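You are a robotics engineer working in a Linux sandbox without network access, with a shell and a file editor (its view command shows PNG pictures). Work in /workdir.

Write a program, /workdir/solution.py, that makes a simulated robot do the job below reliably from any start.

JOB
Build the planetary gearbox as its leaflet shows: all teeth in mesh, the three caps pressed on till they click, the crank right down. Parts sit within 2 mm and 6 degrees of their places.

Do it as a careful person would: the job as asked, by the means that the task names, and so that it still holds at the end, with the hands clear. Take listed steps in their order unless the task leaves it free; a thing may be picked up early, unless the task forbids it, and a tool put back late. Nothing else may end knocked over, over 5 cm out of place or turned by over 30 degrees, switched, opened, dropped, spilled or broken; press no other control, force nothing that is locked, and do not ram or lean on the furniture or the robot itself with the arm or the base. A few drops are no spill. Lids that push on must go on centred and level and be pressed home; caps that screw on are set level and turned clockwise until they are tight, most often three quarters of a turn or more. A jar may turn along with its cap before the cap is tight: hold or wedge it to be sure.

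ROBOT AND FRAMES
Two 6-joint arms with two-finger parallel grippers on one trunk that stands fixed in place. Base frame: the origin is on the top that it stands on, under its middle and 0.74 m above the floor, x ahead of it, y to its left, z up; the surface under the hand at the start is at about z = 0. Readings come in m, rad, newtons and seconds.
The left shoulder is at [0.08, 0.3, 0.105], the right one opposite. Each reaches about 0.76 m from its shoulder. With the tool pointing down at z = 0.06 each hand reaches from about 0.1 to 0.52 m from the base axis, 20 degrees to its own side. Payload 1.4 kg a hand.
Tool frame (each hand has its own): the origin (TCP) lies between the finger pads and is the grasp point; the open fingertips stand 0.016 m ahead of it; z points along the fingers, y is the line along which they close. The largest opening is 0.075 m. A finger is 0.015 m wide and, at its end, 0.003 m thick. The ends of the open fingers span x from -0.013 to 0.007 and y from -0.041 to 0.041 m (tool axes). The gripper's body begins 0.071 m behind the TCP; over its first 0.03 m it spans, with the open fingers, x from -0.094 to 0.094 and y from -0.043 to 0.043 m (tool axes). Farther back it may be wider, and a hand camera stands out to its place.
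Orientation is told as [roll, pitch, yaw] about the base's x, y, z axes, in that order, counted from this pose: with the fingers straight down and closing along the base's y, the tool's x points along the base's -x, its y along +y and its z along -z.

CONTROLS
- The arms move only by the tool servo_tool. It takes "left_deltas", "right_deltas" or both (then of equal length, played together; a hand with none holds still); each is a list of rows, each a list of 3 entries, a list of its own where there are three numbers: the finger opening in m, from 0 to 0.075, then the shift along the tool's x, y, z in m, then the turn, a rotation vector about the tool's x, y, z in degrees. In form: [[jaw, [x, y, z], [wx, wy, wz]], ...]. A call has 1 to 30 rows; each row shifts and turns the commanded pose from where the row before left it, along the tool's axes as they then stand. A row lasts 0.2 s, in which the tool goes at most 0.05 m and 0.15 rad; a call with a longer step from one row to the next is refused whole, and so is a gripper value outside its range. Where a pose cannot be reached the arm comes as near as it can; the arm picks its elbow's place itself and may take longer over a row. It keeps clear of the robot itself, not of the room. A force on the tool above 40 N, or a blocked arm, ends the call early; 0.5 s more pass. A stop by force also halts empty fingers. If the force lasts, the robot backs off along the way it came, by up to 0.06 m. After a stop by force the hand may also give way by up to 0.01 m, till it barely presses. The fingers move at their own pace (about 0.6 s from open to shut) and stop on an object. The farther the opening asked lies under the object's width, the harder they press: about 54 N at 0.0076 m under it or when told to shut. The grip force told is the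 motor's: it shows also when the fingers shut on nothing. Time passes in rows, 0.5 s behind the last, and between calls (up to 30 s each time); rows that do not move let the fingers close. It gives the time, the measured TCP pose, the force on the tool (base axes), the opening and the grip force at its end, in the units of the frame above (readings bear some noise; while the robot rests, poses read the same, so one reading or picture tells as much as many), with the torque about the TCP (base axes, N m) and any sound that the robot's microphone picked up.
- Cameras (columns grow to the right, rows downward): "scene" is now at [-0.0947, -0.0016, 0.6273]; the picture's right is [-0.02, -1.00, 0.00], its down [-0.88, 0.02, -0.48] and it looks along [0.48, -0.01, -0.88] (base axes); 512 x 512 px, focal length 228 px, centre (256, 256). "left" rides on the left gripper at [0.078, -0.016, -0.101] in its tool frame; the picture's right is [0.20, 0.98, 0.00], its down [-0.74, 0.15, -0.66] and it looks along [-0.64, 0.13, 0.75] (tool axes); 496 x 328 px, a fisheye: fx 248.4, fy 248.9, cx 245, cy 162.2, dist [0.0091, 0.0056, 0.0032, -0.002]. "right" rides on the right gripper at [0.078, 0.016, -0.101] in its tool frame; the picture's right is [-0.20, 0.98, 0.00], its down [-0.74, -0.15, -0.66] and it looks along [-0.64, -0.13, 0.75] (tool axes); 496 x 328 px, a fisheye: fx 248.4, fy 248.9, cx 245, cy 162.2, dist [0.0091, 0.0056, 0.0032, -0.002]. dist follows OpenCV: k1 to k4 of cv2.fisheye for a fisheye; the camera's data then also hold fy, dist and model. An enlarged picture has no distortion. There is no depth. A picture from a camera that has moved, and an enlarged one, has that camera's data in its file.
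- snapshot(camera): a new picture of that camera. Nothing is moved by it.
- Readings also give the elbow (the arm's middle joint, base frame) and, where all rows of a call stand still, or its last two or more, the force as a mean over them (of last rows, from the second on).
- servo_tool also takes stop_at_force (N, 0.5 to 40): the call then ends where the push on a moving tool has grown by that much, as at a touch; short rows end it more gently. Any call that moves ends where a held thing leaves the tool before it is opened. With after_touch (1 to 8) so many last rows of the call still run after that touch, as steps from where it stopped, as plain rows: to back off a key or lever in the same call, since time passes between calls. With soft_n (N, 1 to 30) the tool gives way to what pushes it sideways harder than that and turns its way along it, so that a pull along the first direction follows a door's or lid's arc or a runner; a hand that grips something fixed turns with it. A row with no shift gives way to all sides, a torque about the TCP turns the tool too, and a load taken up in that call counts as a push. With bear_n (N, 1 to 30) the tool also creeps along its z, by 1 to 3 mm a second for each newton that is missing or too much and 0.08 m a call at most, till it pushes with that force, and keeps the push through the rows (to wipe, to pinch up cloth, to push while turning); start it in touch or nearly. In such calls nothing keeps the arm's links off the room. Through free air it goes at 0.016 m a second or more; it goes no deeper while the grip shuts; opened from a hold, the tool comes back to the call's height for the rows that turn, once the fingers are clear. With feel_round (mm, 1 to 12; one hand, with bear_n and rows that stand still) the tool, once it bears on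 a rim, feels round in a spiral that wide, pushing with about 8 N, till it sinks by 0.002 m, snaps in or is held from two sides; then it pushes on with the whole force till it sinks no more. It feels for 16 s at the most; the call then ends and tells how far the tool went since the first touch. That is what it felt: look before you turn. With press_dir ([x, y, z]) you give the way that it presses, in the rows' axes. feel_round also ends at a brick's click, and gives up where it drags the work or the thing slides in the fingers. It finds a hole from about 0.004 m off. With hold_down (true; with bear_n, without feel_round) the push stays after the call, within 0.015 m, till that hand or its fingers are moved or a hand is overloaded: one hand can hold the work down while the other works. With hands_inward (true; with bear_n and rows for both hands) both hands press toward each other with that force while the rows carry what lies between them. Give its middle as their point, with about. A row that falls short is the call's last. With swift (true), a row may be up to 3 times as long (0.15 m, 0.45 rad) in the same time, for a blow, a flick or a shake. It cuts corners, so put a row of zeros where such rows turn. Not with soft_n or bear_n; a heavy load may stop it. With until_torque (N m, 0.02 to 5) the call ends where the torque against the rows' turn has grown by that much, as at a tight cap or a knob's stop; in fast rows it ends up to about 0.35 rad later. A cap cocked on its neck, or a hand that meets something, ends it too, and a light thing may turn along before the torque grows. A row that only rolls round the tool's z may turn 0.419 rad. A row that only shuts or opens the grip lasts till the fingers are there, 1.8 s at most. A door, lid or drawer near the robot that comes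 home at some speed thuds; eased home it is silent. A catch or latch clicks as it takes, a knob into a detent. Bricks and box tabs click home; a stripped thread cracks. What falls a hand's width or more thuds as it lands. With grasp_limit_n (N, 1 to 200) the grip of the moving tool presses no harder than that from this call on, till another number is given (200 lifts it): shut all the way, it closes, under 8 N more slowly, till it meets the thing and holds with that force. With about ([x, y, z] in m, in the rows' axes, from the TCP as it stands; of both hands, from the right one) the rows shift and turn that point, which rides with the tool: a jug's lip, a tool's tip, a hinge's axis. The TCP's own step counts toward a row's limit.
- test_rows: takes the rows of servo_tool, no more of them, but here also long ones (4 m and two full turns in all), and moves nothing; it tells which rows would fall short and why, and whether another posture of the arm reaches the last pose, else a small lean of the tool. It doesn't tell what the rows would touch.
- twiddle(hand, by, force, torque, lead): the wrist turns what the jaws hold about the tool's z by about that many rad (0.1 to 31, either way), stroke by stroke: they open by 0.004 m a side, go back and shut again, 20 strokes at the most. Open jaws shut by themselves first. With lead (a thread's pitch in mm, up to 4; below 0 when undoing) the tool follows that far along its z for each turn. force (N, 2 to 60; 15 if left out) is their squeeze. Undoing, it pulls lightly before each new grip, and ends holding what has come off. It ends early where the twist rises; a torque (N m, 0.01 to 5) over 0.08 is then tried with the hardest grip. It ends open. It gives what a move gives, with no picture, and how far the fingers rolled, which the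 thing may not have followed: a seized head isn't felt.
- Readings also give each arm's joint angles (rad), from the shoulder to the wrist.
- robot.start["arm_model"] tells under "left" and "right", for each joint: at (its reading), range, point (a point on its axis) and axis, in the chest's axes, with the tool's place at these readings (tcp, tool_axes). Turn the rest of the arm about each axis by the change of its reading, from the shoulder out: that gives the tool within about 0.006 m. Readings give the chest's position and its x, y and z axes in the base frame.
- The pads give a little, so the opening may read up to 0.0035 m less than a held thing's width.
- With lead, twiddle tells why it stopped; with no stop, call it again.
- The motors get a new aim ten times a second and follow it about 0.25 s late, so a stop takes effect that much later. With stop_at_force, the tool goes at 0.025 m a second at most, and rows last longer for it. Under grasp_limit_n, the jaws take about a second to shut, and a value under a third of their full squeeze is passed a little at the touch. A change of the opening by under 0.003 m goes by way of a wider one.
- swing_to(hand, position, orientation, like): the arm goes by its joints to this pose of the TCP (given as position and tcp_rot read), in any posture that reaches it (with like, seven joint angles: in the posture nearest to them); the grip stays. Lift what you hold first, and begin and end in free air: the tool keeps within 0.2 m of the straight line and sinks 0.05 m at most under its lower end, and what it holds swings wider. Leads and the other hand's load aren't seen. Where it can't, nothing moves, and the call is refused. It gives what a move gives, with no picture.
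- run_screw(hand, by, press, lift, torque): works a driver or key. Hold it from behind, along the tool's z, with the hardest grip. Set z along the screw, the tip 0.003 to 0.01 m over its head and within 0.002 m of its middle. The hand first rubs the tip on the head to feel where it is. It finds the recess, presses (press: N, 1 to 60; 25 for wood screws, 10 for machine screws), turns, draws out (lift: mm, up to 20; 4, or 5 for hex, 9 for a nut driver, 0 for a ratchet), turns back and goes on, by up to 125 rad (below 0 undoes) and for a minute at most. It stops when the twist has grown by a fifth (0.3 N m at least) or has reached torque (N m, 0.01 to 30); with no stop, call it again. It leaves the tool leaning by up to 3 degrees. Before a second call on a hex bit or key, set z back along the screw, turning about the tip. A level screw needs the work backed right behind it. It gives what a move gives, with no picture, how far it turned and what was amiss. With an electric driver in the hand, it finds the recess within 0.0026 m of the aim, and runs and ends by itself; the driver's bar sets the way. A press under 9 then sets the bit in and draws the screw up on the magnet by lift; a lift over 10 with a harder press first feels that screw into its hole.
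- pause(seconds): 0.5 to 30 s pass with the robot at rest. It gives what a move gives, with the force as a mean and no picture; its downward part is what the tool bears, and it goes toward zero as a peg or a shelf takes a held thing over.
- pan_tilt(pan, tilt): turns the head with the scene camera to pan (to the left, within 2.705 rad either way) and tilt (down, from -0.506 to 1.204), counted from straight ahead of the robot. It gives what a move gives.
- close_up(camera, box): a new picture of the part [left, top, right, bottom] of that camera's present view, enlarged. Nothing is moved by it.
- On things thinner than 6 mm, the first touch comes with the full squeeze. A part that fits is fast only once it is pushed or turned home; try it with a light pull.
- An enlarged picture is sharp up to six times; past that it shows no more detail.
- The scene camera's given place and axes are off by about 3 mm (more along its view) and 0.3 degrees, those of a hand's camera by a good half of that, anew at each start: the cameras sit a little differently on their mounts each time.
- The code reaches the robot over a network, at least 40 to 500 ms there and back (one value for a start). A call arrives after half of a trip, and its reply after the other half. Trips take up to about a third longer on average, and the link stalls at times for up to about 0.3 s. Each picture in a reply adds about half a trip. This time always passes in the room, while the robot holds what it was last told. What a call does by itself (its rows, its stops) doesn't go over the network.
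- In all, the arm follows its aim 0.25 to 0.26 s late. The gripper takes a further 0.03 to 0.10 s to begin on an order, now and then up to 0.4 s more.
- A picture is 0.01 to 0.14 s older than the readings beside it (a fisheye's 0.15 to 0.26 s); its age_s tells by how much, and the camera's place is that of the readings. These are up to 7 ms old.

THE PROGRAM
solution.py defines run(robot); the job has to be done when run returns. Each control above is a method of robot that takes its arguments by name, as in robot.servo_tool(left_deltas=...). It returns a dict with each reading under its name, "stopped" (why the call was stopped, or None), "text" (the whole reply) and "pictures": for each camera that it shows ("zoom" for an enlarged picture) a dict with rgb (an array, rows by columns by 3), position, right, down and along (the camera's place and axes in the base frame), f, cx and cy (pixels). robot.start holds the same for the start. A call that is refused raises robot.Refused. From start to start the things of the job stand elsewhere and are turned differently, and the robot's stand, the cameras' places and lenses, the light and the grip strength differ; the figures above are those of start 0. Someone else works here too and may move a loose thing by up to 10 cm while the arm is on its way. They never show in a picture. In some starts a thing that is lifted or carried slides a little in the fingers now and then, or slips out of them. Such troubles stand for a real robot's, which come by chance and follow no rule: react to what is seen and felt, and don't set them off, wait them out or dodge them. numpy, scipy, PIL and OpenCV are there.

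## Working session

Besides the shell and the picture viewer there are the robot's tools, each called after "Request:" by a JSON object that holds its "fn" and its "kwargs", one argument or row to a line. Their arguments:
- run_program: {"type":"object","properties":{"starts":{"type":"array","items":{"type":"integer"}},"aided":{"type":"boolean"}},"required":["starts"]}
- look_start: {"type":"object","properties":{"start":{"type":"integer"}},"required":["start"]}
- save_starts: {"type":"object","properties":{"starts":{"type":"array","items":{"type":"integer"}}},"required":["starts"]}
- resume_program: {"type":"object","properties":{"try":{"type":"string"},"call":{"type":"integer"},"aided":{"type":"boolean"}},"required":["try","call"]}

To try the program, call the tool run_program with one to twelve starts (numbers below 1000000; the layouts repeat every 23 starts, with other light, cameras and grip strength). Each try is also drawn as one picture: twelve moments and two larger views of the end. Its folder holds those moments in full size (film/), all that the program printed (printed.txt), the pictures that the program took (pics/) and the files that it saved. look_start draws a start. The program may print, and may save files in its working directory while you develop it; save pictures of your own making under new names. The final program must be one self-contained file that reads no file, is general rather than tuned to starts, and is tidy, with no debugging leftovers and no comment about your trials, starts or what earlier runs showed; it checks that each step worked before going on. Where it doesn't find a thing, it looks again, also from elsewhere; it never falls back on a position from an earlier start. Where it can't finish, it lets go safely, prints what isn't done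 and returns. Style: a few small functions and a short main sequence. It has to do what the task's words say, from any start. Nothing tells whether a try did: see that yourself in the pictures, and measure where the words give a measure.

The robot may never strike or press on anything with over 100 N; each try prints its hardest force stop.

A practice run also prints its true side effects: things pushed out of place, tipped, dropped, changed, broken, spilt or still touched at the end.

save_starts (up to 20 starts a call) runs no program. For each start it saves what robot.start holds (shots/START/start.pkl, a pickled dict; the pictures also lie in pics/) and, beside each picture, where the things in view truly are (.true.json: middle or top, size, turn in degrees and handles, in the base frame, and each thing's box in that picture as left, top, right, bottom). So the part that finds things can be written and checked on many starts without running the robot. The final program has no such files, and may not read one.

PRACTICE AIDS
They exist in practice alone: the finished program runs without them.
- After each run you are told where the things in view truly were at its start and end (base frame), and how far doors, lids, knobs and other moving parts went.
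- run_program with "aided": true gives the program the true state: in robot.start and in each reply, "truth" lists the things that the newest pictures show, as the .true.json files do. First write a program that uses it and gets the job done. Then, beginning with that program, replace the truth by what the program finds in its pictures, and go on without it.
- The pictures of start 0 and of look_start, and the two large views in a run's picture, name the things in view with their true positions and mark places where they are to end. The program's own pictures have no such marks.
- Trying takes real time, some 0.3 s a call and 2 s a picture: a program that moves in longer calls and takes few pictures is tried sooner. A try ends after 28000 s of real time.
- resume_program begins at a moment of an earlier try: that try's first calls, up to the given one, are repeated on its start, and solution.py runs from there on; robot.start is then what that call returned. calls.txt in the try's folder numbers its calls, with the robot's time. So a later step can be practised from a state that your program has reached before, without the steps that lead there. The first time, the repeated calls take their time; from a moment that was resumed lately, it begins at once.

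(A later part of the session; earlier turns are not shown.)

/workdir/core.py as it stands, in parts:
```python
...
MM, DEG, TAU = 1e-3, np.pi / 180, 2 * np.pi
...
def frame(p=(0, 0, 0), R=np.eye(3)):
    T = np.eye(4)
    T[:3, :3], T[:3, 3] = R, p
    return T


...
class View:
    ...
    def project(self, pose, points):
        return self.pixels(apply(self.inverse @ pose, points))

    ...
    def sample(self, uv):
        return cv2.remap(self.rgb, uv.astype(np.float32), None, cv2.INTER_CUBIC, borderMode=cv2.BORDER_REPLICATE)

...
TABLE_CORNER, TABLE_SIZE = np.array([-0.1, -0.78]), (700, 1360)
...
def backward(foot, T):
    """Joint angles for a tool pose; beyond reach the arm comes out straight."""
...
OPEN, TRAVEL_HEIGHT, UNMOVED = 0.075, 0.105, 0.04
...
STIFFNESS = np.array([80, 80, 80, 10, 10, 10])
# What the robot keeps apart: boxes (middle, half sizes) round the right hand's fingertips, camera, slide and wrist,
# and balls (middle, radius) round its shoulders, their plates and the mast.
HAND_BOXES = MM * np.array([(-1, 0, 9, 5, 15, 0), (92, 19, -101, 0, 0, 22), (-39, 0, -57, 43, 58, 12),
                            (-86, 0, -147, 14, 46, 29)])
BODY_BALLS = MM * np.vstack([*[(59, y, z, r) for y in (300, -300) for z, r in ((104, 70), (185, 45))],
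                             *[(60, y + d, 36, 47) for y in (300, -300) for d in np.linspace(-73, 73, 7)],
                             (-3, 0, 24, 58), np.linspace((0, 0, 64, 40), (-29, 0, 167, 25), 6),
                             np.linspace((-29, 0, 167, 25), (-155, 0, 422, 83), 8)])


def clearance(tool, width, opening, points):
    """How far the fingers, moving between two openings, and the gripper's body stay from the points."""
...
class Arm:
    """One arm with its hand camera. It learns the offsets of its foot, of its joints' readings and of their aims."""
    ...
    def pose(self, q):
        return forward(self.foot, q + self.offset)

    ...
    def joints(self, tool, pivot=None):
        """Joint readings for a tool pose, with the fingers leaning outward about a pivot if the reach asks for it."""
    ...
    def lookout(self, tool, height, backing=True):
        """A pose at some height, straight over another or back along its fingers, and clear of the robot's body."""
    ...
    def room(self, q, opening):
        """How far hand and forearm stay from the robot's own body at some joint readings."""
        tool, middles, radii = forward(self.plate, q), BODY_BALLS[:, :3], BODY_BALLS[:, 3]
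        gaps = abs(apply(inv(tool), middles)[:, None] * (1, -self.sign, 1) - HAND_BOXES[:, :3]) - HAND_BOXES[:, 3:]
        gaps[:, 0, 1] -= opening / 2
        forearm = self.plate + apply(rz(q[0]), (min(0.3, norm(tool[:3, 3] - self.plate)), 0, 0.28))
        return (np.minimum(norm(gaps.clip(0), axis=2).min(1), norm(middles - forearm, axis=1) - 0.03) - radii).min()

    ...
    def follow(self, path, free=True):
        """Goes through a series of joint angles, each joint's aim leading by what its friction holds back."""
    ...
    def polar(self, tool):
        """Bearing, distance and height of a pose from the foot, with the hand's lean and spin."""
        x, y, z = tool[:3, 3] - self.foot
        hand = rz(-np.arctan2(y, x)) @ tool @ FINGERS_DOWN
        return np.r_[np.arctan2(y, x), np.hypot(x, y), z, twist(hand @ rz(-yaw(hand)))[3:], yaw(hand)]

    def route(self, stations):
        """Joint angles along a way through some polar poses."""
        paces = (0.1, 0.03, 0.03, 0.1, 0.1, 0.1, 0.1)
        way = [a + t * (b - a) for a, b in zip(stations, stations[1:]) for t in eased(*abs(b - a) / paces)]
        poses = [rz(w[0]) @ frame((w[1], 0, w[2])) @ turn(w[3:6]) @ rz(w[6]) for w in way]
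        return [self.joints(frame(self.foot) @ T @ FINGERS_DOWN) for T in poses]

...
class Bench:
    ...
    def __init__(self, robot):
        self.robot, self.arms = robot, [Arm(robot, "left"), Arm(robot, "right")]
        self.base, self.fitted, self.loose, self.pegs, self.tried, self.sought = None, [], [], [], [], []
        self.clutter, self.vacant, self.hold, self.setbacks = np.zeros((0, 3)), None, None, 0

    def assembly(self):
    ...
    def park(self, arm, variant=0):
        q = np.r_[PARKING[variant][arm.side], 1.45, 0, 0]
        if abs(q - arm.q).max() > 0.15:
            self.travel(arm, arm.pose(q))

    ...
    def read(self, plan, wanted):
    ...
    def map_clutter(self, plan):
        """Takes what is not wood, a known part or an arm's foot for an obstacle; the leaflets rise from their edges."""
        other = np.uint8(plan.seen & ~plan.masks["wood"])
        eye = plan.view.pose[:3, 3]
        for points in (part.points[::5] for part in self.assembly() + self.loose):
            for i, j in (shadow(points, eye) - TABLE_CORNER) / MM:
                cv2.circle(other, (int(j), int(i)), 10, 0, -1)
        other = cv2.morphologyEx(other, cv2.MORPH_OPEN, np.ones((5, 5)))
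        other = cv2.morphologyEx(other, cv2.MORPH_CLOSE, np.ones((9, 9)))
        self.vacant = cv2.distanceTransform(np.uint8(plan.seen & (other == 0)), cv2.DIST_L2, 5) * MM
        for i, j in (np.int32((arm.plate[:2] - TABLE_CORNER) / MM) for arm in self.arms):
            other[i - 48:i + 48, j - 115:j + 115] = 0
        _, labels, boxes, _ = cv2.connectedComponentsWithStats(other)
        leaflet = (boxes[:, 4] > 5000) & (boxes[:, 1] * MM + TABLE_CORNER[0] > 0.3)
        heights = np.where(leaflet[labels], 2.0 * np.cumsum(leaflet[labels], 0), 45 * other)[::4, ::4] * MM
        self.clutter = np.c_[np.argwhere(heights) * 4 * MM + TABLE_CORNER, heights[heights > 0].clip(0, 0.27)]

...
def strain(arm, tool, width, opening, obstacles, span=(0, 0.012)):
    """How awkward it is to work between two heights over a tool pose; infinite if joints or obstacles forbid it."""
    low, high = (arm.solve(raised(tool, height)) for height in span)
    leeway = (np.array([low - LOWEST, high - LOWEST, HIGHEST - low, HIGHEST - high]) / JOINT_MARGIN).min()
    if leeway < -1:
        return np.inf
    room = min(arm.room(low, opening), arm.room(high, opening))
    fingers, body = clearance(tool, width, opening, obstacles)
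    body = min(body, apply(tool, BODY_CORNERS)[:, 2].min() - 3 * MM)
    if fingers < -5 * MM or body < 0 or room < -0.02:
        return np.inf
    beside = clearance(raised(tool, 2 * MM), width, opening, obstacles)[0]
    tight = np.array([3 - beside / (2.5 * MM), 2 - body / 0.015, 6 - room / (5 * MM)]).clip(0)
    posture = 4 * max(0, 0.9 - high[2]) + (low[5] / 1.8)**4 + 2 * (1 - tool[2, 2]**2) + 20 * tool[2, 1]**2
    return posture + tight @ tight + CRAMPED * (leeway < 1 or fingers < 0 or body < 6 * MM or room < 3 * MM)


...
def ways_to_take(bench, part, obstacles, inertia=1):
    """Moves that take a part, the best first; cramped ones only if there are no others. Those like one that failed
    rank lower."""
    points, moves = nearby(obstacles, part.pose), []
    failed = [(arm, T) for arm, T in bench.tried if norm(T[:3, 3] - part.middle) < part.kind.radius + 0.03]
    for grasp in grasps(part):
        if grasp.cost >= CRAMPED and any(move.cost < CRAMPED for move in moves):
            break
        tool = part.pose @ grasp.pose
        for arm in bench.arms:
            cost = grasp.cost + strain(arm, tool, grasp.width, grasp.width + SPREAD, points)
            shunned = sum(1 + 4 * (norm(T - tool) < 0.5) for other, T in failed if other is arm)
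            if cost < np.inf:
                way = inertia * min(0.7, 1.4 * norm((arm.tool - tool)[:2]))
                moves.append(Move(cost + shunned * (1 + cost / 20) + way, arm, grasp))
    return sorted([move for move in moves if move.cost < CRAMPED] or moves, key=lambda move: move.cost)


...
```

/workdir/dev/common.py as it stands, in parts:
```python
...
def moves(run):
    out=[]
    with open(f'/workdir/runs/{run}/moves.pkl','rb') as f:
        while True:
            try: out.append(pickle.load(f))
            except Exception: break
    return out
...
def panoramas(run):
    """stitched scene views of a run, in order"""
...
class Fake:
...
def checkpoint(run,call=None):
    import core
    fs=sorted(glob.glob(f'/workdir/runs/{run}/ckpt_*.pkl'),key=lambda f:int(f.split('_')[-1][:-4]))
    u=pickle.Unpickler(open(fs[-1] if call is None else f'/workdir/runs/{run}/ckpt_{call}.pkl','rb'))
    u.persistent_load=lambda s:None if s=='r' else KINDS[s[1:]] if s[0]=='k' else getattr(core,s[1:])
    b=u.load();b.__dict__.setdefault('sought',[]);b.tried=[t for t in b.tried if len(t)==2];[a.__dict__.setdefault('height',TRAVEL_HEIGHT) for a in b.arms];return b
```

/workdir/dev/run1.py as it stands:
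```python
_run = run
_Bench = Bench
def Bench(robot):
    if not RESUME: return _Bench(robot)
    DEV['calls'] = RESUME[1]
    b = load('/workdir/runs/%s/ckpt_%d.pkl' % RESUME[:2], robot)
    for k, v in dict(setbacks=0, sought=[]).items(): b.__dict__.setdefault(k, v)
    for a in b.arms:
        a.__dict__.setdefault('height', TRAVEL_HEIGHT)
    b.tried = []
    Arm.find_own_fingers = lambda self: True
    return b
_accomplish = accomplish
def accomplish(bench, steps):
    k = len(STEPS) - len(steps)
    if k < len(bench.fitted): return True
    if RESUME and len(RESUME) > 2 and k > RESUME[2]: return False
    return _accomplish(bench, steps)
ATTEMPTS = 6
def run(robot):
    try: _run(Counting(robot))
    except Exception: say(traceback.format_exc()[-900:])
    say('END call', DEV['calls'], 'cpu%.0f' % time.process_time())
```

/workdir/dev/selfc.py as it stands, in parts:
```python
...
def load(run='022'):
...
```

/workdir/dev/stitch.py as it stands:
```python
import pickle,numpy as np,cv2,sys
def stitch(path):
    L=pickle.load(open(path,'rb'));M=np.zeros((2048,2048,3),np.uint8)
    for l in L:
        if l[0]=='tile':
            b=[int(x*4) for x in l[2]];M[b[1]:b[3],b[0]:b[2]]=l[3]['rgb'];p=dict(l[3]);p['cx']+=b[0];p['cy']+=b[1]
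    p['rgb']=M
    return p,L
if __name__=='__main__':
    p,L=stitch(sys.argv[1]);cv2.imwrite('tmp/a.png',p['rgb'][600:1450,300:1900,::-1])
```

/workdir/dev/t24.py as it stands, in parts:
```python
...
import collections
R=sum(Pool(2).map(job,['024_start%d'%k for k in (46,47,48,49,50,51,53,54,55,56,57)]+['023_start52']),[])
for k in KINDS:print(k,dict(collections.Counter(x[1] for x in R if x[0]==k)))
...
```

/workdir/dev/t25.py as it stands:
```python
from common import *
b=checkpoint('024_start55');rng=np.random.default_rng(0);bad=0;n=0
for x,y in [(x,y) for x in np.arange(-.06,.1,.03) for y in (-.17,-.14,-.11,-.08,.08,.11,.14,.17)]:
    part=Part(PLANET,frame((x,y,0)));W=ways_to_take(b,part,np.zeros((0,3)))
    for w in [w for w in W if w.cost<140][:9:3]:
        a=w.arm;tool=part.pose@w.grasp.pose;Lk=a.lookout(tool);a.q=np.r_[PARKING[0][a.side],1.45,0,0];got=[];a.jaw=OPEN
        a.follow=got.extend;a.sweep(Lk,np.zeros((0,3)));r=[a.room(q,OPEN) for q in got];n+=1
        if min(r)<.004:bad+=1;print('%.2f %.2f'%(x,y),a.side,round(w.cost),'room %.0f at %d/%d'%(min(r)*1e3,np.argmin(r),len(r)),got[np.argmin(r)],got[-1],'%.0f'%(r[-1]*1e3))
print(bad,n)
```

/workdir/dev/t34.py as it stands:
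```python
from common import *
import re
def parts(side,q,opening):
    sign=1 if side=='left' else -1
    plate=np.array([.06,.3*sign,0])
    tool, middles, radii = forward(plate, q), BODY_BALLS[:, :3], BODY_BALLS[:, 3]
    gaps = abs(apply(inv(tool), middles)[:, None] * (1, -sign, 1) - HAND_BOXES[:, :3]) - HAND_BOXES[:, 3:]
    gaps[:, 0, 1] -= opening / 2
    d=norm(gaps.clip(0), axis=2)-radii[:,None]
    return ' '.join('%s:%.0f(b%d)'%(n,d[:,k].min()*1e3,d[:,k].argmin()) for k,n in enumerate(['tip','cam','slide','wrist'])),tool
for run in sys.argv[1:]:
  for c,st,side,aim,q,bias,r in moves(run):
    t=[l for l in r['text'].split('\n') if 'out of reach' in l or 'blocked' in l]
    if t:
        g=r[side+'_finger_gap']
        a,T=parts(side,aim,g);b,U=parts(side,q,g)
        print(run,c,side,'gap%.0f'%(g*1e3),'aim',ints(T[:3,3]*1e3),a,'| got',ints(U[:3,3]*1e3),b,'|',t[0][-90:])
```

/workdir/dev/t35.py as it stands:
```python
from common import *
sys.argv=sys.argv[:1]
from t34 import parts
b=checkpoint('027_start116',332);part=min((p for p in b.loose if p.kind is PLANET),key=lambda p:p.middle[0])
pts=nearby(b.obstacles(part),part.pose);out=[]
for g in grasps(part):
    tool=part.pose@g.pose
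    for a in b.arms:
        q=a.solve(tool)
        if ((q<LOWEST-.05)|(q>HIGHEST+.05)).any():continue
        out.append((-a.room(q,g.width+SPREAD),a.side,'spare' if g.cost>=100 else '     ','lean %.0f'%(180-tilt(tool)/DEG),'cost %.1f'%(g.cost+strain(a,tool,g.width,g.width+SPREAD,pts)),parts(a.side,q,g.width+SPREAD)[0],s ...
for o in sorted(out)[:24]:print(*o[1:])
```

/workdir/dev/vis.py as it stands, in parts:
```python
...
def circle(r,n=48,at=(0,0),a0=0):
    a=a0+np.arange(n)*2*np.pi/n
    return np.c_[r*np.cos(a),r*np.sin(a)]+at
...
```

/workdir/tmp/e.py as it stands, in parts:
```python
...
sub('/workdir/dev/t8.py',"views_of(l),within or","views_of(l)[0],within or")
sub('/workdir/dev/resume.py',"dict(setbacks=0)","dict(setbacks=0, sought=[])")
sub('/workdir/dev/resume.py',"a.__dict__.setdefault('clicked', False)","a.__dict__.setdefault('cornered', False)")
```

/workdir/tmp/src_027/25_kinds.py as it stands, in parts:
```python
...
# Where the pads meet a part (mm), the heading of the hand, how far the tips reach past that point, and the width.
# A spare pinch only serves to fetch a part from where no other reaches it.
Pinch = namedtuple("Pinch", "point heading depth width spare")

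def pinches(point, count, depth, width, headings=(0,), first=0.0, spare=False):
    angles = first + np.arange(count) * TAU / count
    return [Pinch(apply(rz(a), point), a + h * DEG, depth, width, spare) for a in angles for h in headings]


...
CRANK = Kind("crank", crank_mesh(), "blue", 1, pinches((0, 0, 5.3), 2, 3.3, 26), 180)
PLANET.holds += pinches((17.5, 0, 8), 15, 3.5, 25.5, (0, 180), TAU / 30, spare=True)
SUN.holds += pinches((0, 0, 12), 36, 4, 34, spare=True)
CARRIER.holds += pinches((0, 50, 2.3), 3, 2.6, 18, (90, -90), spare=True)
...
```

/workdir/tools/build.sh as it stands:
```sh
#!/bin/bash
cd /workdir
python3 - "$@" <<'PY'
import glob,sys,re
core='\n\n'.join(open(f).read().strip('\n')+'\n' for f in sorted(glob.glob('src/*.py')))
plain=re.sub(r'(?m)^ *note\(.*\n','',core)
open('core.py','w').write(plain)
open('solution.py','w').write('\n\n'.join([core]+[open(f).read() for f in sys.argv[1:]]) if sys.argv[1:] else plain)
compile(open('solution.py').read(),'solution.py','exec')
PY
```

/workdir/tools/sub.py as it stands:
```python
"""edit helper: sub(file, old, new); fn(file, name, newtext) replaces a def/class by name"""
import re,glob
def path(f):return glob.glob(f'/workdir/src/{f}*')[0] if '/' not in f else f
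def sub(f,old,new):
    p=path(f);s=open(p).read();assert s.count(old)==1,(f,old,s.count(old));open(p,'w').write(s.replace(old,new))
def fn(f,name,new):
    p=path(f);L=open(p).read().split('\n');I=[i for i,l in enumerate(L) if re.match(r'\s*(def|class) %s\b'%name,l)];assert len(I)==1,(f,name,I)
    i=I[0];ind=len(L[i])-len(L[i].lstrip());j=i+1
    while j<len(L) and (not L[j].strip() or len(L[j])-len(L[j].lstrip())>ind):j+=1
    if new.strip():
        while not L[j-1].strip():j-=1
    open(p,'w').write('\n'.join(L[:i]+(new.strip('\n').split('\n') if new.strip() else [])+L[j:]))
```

```bash
cd /workdir && export OMP_NUM_THREADS=1 OPENBLAS_NUM_THREADS=1 && python3 - <<'E'
import sys;sys.path.insert(0,'tools')
from sub import *
sub('70','way = inertia * min(0.7, 1.4 * norm((arm.tool - tool)[:2]))','way = inertia * min(0.7, norm((arm.tool - tool)[:2] * (0.4, 0.4, 0, 4)))')
sub('55','''# What the robot keeps apart: boxes (middle, half sizes) round the right hand's fingertips, camera, slide and wrist,
# and balls (middle, radius) round its shoulders, their plates and the mast.
HAND_BOXES = MM * np.array([(-1, 0, 9, 5, 15, 0), (92, 19, -101, 0, 0, 22), (-39, 0, -57, 43, 58, 12),
                            (-86, 0, -147, 14, 46, 29)])
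BODY_BALLS = MM * np.vstack([*[(59, y, z, r) for y in (300, -300) for z, r in ((104, 70), (185, 45))],
                             *[(60, y + d, 36, 47) for y in (300, -300) for d in np.linspace(-73, 73, 7)],
                             (-3, 0, 24, 58), np.linspace((0, 0, 64, 40), (-29, 0, 167, 25), 6),
                             np.linspace((-29, 0, 167, 25), (-155, 0, 422, 83), 8)])
''','''# What the robot keeps apart: boxes (middle, half sizes) round the right hand's fingertips, fingers, camera, slide and
# wrist, and balls (middle, radius) round its shoulders, their plates and the mast.
HAND_BOXES = MM * np.array([(-6, 0, -9, 10, 4, 11), (-41, 0, -60, 44, 20, 9), (88, 20, -104, 5, 0, 14),
                            (-48, 0, -76, 43, 38, 8), (-77, 0, -159, 21, 34, 37)])
BODY_BALLS = MM * np.vstack([*[(60, y, z, r) for y in (300, -300) for z, r in ((104, 70), (175, 42))],
                             *[(60, y + d, 39, 49) for y in (300, -300) for d in np.linspace(-70, 70, 7)],
                             (-4, 0, 30, 60), np.linspace((1, 0, 72, 37), (-25, 0, 145, 28), 6),
                             np.linspace((-25, 0, 145, 28), (-160, 0, 425, 85), 8)])
''')
sub('55','gaps[:, 0, 1] -= opening / 2','gaps[:, :2, 1] -= opening / 2')
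fn('55','sweep','''
    def detours(self, first, last):
        """Stations between two polar poses at which the arm is drawn in, if need be farther from the mast."""
        for inward in (np.pi, 1.2, 0.9, 0.6):
            a, b = (np.r_[-self.sign * min(inward, -self.sign * w[0]), w[1:]] for w in (first, last))
            for reach in (0.2, 0.25, 0.3, 0.16):
                yield [a, *[np.r_[w[0], reach - 0.2 * min(0, w[4]), w[2:]] for w in (a, b)], b]

    def sweep(self, goal, obstacles):
        """Swings round the foot to a pose, by the first of several ways that is clear; drawn in if it is far."""
        first, last, options = self.polar(self.tool), self.polar(goal), []
        for stations in [[]] * int(abs(last[0] - first[0]) < 0.7) + list(self.detours(first, last)):
            path = self.route([first, *stations, last])
            room = np.array([(self.room(q, self.jaw), *clearance(self.pose(q), 0, self.jaw, obstacles)) for q in path])
            options.append((np.square((room[[0, -1]].min(0, initial=0.02) - room).clip(0)).sum(), path))
            if options[-1][0] == 0:
                break
        self.follow(min(options, key=lambda option: option[0])[1])
''')
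E
tools/build.sh; python3 dev/t25.py; cat > dev/t40.py <<'E'
from selfc import *
foot=np.array([.06,-.3,0]);arm=Arm(Fake(1),'right')
for run in('022','028','029'):
    B,F,why=load(run);j=lambda x:x if run=='029' else .075
    print(run,'hit',np.percentile([arm.room(backward(foot,b[2]),j(b[0]))*1e3 for b in B],[50,80,90,95,98,99,100]),'free',np.percentile([arm.room(backward(foot,b[1]),j(b[0]))*1e3 for b in B],[0,1,5,20,50]))
for run in sorted(glob.glob('/workdir/runs/02[3-7]*')):
    run=run.split('/')[-1]
    for c,st,side,aim,q,bias,r in moves(run):
        if "meet the robot" in r['text'] and run!='027_start116':print(run,c,side,'%.0f'%(Arm(Fake(1),side).room(q,r[side+'_finger_gap'])*1e3),end='; ')
b=checkpoint('027_start96',397);a=b.arms[0];got=[];a.follow=got.extend;a.move=lambda g:setattr(a,'q',a.joints(g));b.park(a);print(np.array([[*q,a.room(q,a.jaw)*1e3] for q in got[::3]]))
E
python3 dev/t40.py
```

```text
022 hit [-4.04 -0.39  1.5   3.35  5.92  8.36 22.25] free [-30.97 -17.59  -6.75  -1.33   2.79]
028 hit [-2.61  1.02  2.95  4.31  5.54  6.56  7.81] free [-18.01 -16.63 -13.25  -5.53  -1.  ]
029 hit [-2.15  0.43  1.92  3.29  4.78  6.56 23.22] free [-38.81 -17.23  -8.58  -3.24   0.11]
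024_start47 396 right 3; 024_start47 411 right -0; 024_start47 425 right 0; 024_start47 441 right 2; 024_start47 457 right -0; 024_start47 473 right 0; 027_start96 399 left -12; [[ -1.44   0.61   1.35   1.49   0.68  -0.98  96.73]
 [ -1.28   0.57   1.41   1.48   0.67  -0.97 133.1 ]
 [ -1.43   0.22   1.92   1.42   0.62  -0.8   43.63]
 [ -1.49   0.1    2.06   1.45   0.58  -0.7   30.76]
 [ -1.25   0.06   2.03   1.43   0.54  -0.62  96.36]
 [ -0.76  -0.01   1.97   1.39   0.45  -0.47 106.22]
 [ -0.14  -0.07   1.91   1.37   0.3   -0.29  85.65]
 [  0.44  -0.1    1.86   1.36   0.13  -0.13  79.53]
 [  0.82  -0.11   1.84   1.37   0.02  -0.02  83.78]
 [  0.9   -0.06   1.79   1.37   0.     0.    96.38]
 [  0.9    0.35   1.32   1.43   0.     0.   193.41]
 [  0.9    0.4    1.25   1.45   0.     0.   204.22]]Traceback (most recent call last):
  File "/workdir/dev/t25.py", line 4, in <module>
    part=Part(PLANET,frame((x,y,0)));W=ways_to_take(b,part,np.zeros((0,3)))
                                       ~~~~~~~~~~~~^^^^^^^^^^^^^^^^^^^^^^^^
  File "/workdir/core.py", line 1112, in ways_to_take
    cost = grasp.cost + strain(arm, tool, grasp.width, grasp.width + SPREAD, points)
                        ~~~~~~^^^^^^^^^^^^^^^^^^^^^^^^^^^^^^^^^^^^^^^^^^^^^^^^^^^^^^
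  File "/workdir/core.py", line 1087, in strain
    room = min(arm.room(low, opening), arm.room(high, opening))
               ~~~~~~~~^^^^^^^^^^^^^^
  File "/workdir/core.py", line 640, in room
    tool, middles, radii = forward(self.plate, q), BODY_BALLS[:, :3], BODY_BALLS[:, 3]
                                   ^^^^^^^^^^
AttributeError: 'Arm' object has no attribute 'plate'. Did you mean: 'play'?
```

```bash
cd /workdir && export OMP_NUM_THREADS=1 OPENBLAS_NUM_THREADS=1 && sed -i "s/024_start55/027_start124/" dev/t25.py && python3 dev/t25.py; cat > dev/t41.py <<'E'
from common import *
ims=[]
for s in (115,116,94,95,96,97,98,99,100,124,125,103):
    run='027_start%d'%s
    b=checkpoint(run,min(int(f.split('_')[-1][:-4]) for f in glob.glob(f'/workdir/runs/{run}/ckpt*')));v=panoramas(run)[0]
    cells = np.dstack([*np.indices(TABLE_SIZE), np.zeros(TABLE_SIZE)]) * MM + (*TABLE_CORNER, 0)
    im=v.sample(v.project(frame(),cells)).clip(0,255).astype(np.uint8)
    for x,y,z in b.clutter:cv2.circle(im,(int((y-TABLE_CORNER[1])/MM),int((x-TABLE_CORNER[0])/MM)),1,(0,0,255) if abs(z-.045)<1e-4 else (255,0,0),-1)
    ims.append(cv2.resize(im[::-1,::-1,::-1],None,fx=.35,fy=.35,interpolation=cv2.INTER_AREA))
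cv2.imwrite('/workdir/tmp/a.png',np.vstack([np.hstack(ims[k:k+3]) for k in range(0,len(ims),3)]))
E
python3 dev/t41.py
```

```text
Traceback (most recent call last):
  File "/workdir/dev/t25.py", line 6, in <module>
    a=w.arm;tool=part.pose@w.grasp.pose;Lk=a.lookout(tool);a.q=np.r_[PARKING[0][a.side],1.45,0,0];got=[];a.jaw=OPEN
                                           ~~~~~~~~~^^^^^^
TypeError: Arm.lookout() missing 1 required positional argument: 'height'
```

View /workdir/tmp/a.png

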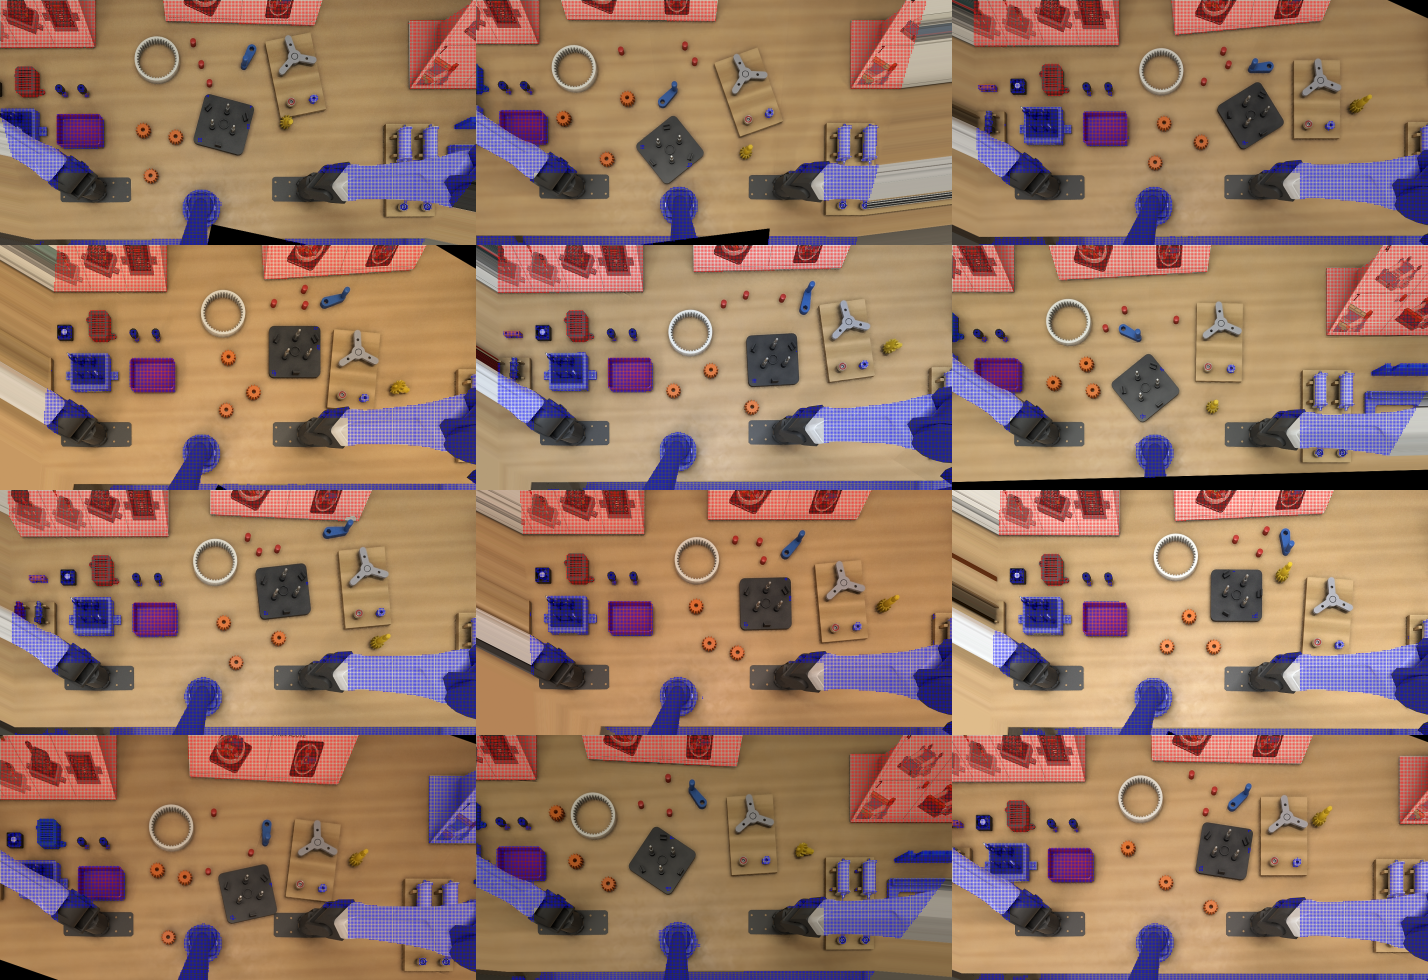

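```bash
cd /workdir && export OMP_NUM_THREADS=1 OPENBLAS_NUM_THREADS=1 && python3 - <<'E'
import sys;sys.path.insert(0,'tools')
from sub import *
sub('60','''        leaflet = (boxes[:, 4] > 5000) & (boxes[:, 1] * MM + TABLE_CORNER[0] > 0.3)
        heights = np.where(leaflet[labels], 2.0 * np.cumsum(leaflet[labels], 0), 45 * other)[::4, ::4] * MM
''','''        self.leaflets |= ((boxes[:, 4] > 3500) & (boxes[:, 1] * MM + TABLE_CORNER[0] > 0.24))[labels]
        heights = np.where(self.leaflets, 2.0 * np.cumsum(self.leaflets, 0), 45 * other)[::4, ::4] * MM
'''.replace('3500','5000'))
sub('60','''        self.clutter, self.vacant, self.hold, self.setbacks = np.zeros((0, 3)), None, None, 0
''','''        self.clutter, self.leaflets, self.vacant = np.zeros((0, 3)), np.zeros(TABLE_SIZE, bool), None
        self.hold, self.setbacks = None, 0
''')
sub('25','# A spare pinch only serves to fetch a part from where no other reaches it.','# A spare pinch only serves to fetch a part from where no other reaches it; the more spare, the less sure it is.')
sub('25','first=0.0, spare=False','first=0.0, spare=0')
s=open('src/25_kinds.py').read().replace('spare=True','spare=1');open('src/25_kinds.py','w').write(s)
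sub('25','SUN.holds +=','PLANET.holds += pinches((22, 0, 8), 15, 3.5, 10, (0, 180), TAU / 30, spare=1.25)\nSUN.holds +=')
sub('70','room < 3 * MM)','room < 5 * MM)')
sub('dev/common.py',"b.__dict__.setdefault('sought',[]);","b.__dict__.setdefault('sought',[]);b.__dict__.setdefault('leaflets',np.zeros(TABLE_SIZE,bool));")
sub('dev/resume.py',"sought=[])","sought=[], leaflets=np.zeros(TABLE_SIZE, bool))")
sub('dev/t25.py','a.lookout(tool)','a.lookout(tool,TRAVEL_HEIGHT)')
sub('dev/t24.py','a.lookout(tool)','a.lookout(tool,TRAVEL_HEIGHT)')
sub('dev/t24.py',"['024_start%d'%k for k in (46,47,48,49,50,51,53,54,55,56,57)]+['023_start52']","['027_start%d'%k for k in (115,116,94,95,96,97,98,99,100,124,125,103)]")
sub('dev/t34.py',"gaps[:, 0, 1]","gaps[:, :2, 1]");sub('dev/t34.py',"['tip','cam'","['tip','fing','cam'")
E
tools/build.sh; python3 dev/t35.py;  python3 dev/t25.py
```

```text
left spare lean 40 cost inf tip:18(b4) cam:62(b4) slide:88(b0) wrist:81(b4) [-1.05  0.47  2.05  1.39 -0.19  0.13]  -11   -9
left spare lean 40 cost inf tip:18(b4) cam:58(b18) slide:83(b0) wrist:39(b18) [-1.3   0.5   2.01  1.42 -0.08 -0.01]  -11   -7
right spare lean 40 cost inf tip:14(b4) cam:47(b4) slide:33(b18) wrist:58(b0) [1.49 0.33 1.95 0.15 0.22 0.27]   37   -7
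right spare lean 40 cost inf tip:14(b4) cam:49(b4) slide:60(b0) wrist:65(b4) [ 1.19  0.71  1.55  0.77  0.69 -1.69]   -9  -13
left spare lean 40 cost inf tip:13(b4) cam:58(b4) slide:79(b0) wrist:39(b18) [-1.3   0.49  2.04  1.41 -0.08 -0.01]  -11  -10
left spare lean 30 cost inf tip:13(b4) cam:52(b4) slide:57(b0) wrist:40(b18) [-1.3   0.33  2.12  1.31 -0.07 -0.  ]    4   -1
left spare lean 40 cost inf tip:13(b4) cam:58(b4) slide:85(b0) wrist:76(b4) [-1.05  0.46  2.08  1.38 -0.19  0.13]  -11  -12
left spare lean 30 cost 256.9 tip:13(b4) cam:52(b4) slide:66(b0) wrist:71(b4) [-1.07  0.3   2.16  1.29 -0.17  0.16]   -2    1
left spare lean 40 cost inf tip:12(b4) cam:55(b4) slide:90(b0) wrist:72(b4) [-0.8   0.4   2.15  1.33 -0.3   0.26]   -9  -13
right spare lean 30 cost inf tip:11(b4) cam:41(b4) slide:45(b0) wrist:57(b4) [ 1.24  0.68  1.5   0.85  0.52 -1.74]   -7   -2
right spare lean 30 cost inf tip:11(b4) cam:28(b0) slide:36(b18) wrist:35(b0) [1.52 0.44 1.72 0.44 0.15 0.28]   45   -1
right spare lean 40 cost inf tip:10(b4) cam:43(b0) slide:33(b18) wrist:53(b0) [1.5  0.35 1.93 0.16 0.21 0.27]   36  -10
left spare lean 20 cost 145.1 tip:10(b4) cam:42(b4) slide:31(b0) wrist:45(b18) [-1.3   0.15  2.23  1.2  -0.07 -0.  ]   17    6
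left spare lean 20 cost 144.1 tip:10(b4) cam:42(b4) slide:45(b0) wrist:61(b4) [-1.09  0.12  2.26  1.19 -0.14  0.2 ]    8   14
left spare lean 30 cost inf tip:9(b4) cam:48(b4) slide:53(b0) wrist:41(b18) [-1.3   0.31  2.14  1.3  -0.07 -0.  ]    4   -1
right spare lean 40 cost inf tip:9(b4) cam:40(b0) slide:97(b18) wrist:43(b0) [1.4  0.44 1.77 0.39 0.5  0.72]   45   -9
right spare lean 20 cost 148.9 tip:9(b4) cam:33(b4) slide:32(b0) wrist:48(b4) [ 1.3   0.67  1.43  0.93  0.34 -1.78]   10   12
left spare lean 30 cost inf tip:9(b4) cam:48(b4) slide:63(b0) wrist:67(b4) [-1.07  0.28  2.18  1.28 -0.17  0.16]   -7   -1
right spare lean 20 cost 147.8 tip:8(b4) cam:11(b0) slide:43(b18) wrist:14(b0) [1.54 0.58 1.47 0.72 0.1  0.28]   48    7
right spare lean 41 cost inf tip:8(b4) cam:41(b0) slide:8(b18) wrist:46(b0) [ 1.71  0.4   1.84  0.3  -0.43 -0.58]   50  -23
left spare lean 30 cost inf tip:7(b4) cam:45(b4) slide:74(b0) wrist:63(b4) [-0.84  0.22  2.24  1.24 -0.26  0.33]   -7   -2
left spare lean 10 cost 147.6 tip:7(b4) cam:32(b4) slide:25(b0) wrist:50(b4) [-1.12 -0.06  2.37  1.09 -0.11  0.24]   24   28
right spare lean 10 cost 150.4 tip:7(b4) cam:24(b4) slide:23(b0) wrist:39(b4) [ 1.37  0.69  1.34  1.03  0.17 -1.84]   26   28
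right spare lean 40 cost inf tip:7(b4) cam:44(b4) slide:57(b0) wrist:60(b4) [ 1.2   0.71  1.55  0.76  0.69 -1.7 ]   -8  -16Traceback (most recent call last):
  File "<stdin>", line 18, in <module>
  File "/workdir/tools/sub.py", line 5, in sub
    p=path(f);s=open(p).read();assert s.count(old)==1,(f,old,s.count(old));open(p,'w').write(s.replace(old,new))
                                      ^^^^^^^^^^^^^^^
AssertionError: ('dev/resume.py', 'sought=[])', 0)
Traceback (most recent call last):
  File "/workdir/dev/t25.py", line 6, in <module>
    a=w.arm;tool=part.pose@w.grasp.pose;Lk=a.lookout(tool);a.q=np.r_[PARKING[0][a.side],1.45,0,0];got=[];a.jaw=OPEN
                                           ~~~~~~~~~^^^^^^
TypeError: Arm.lookout() missing 1 required positional argument: 'height'
```

```bash
cd /workdir && export OMP_NUM_THREADS=1 OPENBLAS_NUM_THREADS=1 && time timeout 570 python3 dev/t24.py
```

```text
multiprocessing.pool.RemoteTraceback: 
"""
Traceback (most recent call last):
  File "/workdir/dev/t24.py", line 5, in job
    b=checkpoint(run,min(int(f.split('_')[-1][:-4]) for f in glob.glob(f'/workdir/runs/{run}/ckpt*')));P=Plan(panoramas(run)[0]);b.map_clutter(P)
                                                                                                                                 ~~~~~~~~~~~~~^^^
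  File "/workdir/core.py", line 924, in map_clutter
    for i, j in (np.int32((arm.plate[:2] - TABLE_CORNER) / MM) for arm in self.arms):
                ^^^^^^^^^^^^^^^^^^^^^^^^^^^^^^^^^^^^^^^^^^^^^^^^^^^^^^^^^^^^^^^^^^^^
  File "/workdir/core.py", line 924, in <genexpr>
    for i, j in (np.int32((arm.plate[:2] - TABLE_CORNER) / MM) for arm in self.arms):
                           ^^^^^^^^^
AttributeError: 'Arm' object has no attribute 'plate'. Did you mean: 'play'?
"""

The above exception was the direct cause of the following exception:

Traceback (most recent call last):
  File "/workdir/dev/t24.py", line 30, in <module>
    R=sum(Pool(2).map(job,['024_start%d'%k for k in (46,47,48,49,50,51,53,54,55,56,57)]+['023_start52']),[])
          ~~~~~~~~~~~^^^^^^^^^^^^^^^^^^^^^^^^^^^^^^^^^^^^^^^^^^^^^^^^^^^^^^^^^^^^^^^^^^^^^^^^^^^^^^^^^^^
AttributeError: 'Arm' object has no attribute 'plate'

real	0m4.152s
user	0m4.753s
sys	0m0.917s
```

```bash
cd /workdir && export OMP_NUM_THREADS=1 OPENBLAS_NUM_THREADS=1 && python3 - <<'E'
import sys;sys.path.insert(0,'tools')
from sub import *
sub('dev/run1.py',"sought=[])","sought=[], leaflets=np.zeros(TABLE_SIZE, bool))")
sub('dev/t25.py','a.lookout(tool)','a.lookout(tool,TRAVEL_HEIGHT)')
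sub('dev/t24.py','a.lookout(tool)','a.lookout(tool,TRAVEL_HEIGHT)')
sub('dev/t24.py',"['024_start%d'%k for k in (46,47,48,49,50,51,53,54,55,56,57)]+['023_start52']","['027_start%d'%k for k in (115,116,94,95,96,97,98,99,100,124,125,103)]")
sub('dev/t34.py',"gaps[:, 0, 1]","gaps[:, :2, 1]");sub('dev/t34.py',"['tip','cam'","['tip','fing','cam'")
E
python3 dev/t25.py; time timeout 560 python3 dev/t24.py
```

```text
-0.06 -0.08 right 15 room 1 at 50/54 [ 2.15 -0.5   2.33  0.88 -0.6  -0.77] [ 2.32 -0.5   2.33  0.88 -0.6  -0.77] 21
-0.06 0.14 left 1 room 2 at 32/43 [-2.06 -0.17  2.08  1.42  0.04 -0.42] [-2.32 -0.03  1.98  1.4   0.05 -0.49] 22
-0.03 -0.17 right 1 room 4 at 48/53 [ 2.02 -0.18  2.09  1.41 -0.14  0.55] [ 2.32 -0.18  2.09  1.41 -0.14  0.55] 44
-0.03 -0.17 right 2 room -17 at 48/53 [ 2.08 -0.03  2.03  1.49 -0.21  0.48] [ 2.38 -0.03  2.03  1.49 -0.21  0.48] 45
-0.03 -0.17 right 3 room -3 at 49/53 [ 2.04 -0.15  2.07  1.42 -0.12  0.41] [ 2.25 -0.15  2.07  1.42 -0.12  0.41] 19
-0.03 0.17 left 2 room -18 at 36/40 [-2.11 -0.03  2.04  1.5   0.07 -0.3 ] [-2.29 -0.03  2.04  1.5   0.07 -0.3 ] 24
-0.03 0.17 left 3 room -9 at 34/40 [-2.06 -0.04  2.1   1.51  0.19 -0.3 ] [-2.45 -0.04  2.1   1.51  0.19 -0.3 ] 31
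0.00 -0.17 right 13 room -7 at 49/53 [ 2.06 -0.06  2.1   1.5  -0.27  0.33] [ 2.28 -0.06  2.1   1.5  -0.27  0.33] 33
8 142
base {}
bearing {'easy': 70, 'none': 2}
ring gear {'easy': 72}
planet gear {'easy': 207, 'spare': 5, 'easy+unseen': 1, 'cramped+down': 2, 'spare+route': 1}
sun gear {'easy': 69, 'none': 1, 'easy+route': 1, 'cramped+down': 1}
carrier {'easy': 48}
cap {'easy': 216}
crank {'easy': 71, 'spare+unseen': 1}
[('sun gear', 'none', (82, -227), 1), ('bearing', 'none', (81, -372), 3), ('bearing', 'none', (87, -365), 3), ('sun gear', 'easy+route', (21, -165), 5), ('sun gear', 'cramped+down', (108, -218), 5), ('crank', 'spare+unseen', (381, 55), 5), ('planet gear', 'easy+unseen', (20, -90), 6), ('planet gear', 'cramped+down', (56, -215), 7), ('planet gear', 'spare+route', (38, -188), 11), ('planet gear', 'cramped+down', (30, -223), 11)]
real	1m10.482s
user	2m18.350s
sys	0m0.964s
```

```bash
cd /workdir && tools/build.sh dev/log.py dev/resume.py dev/run1.py && cat dev/resume.py
```

```text
RESUME = None
```

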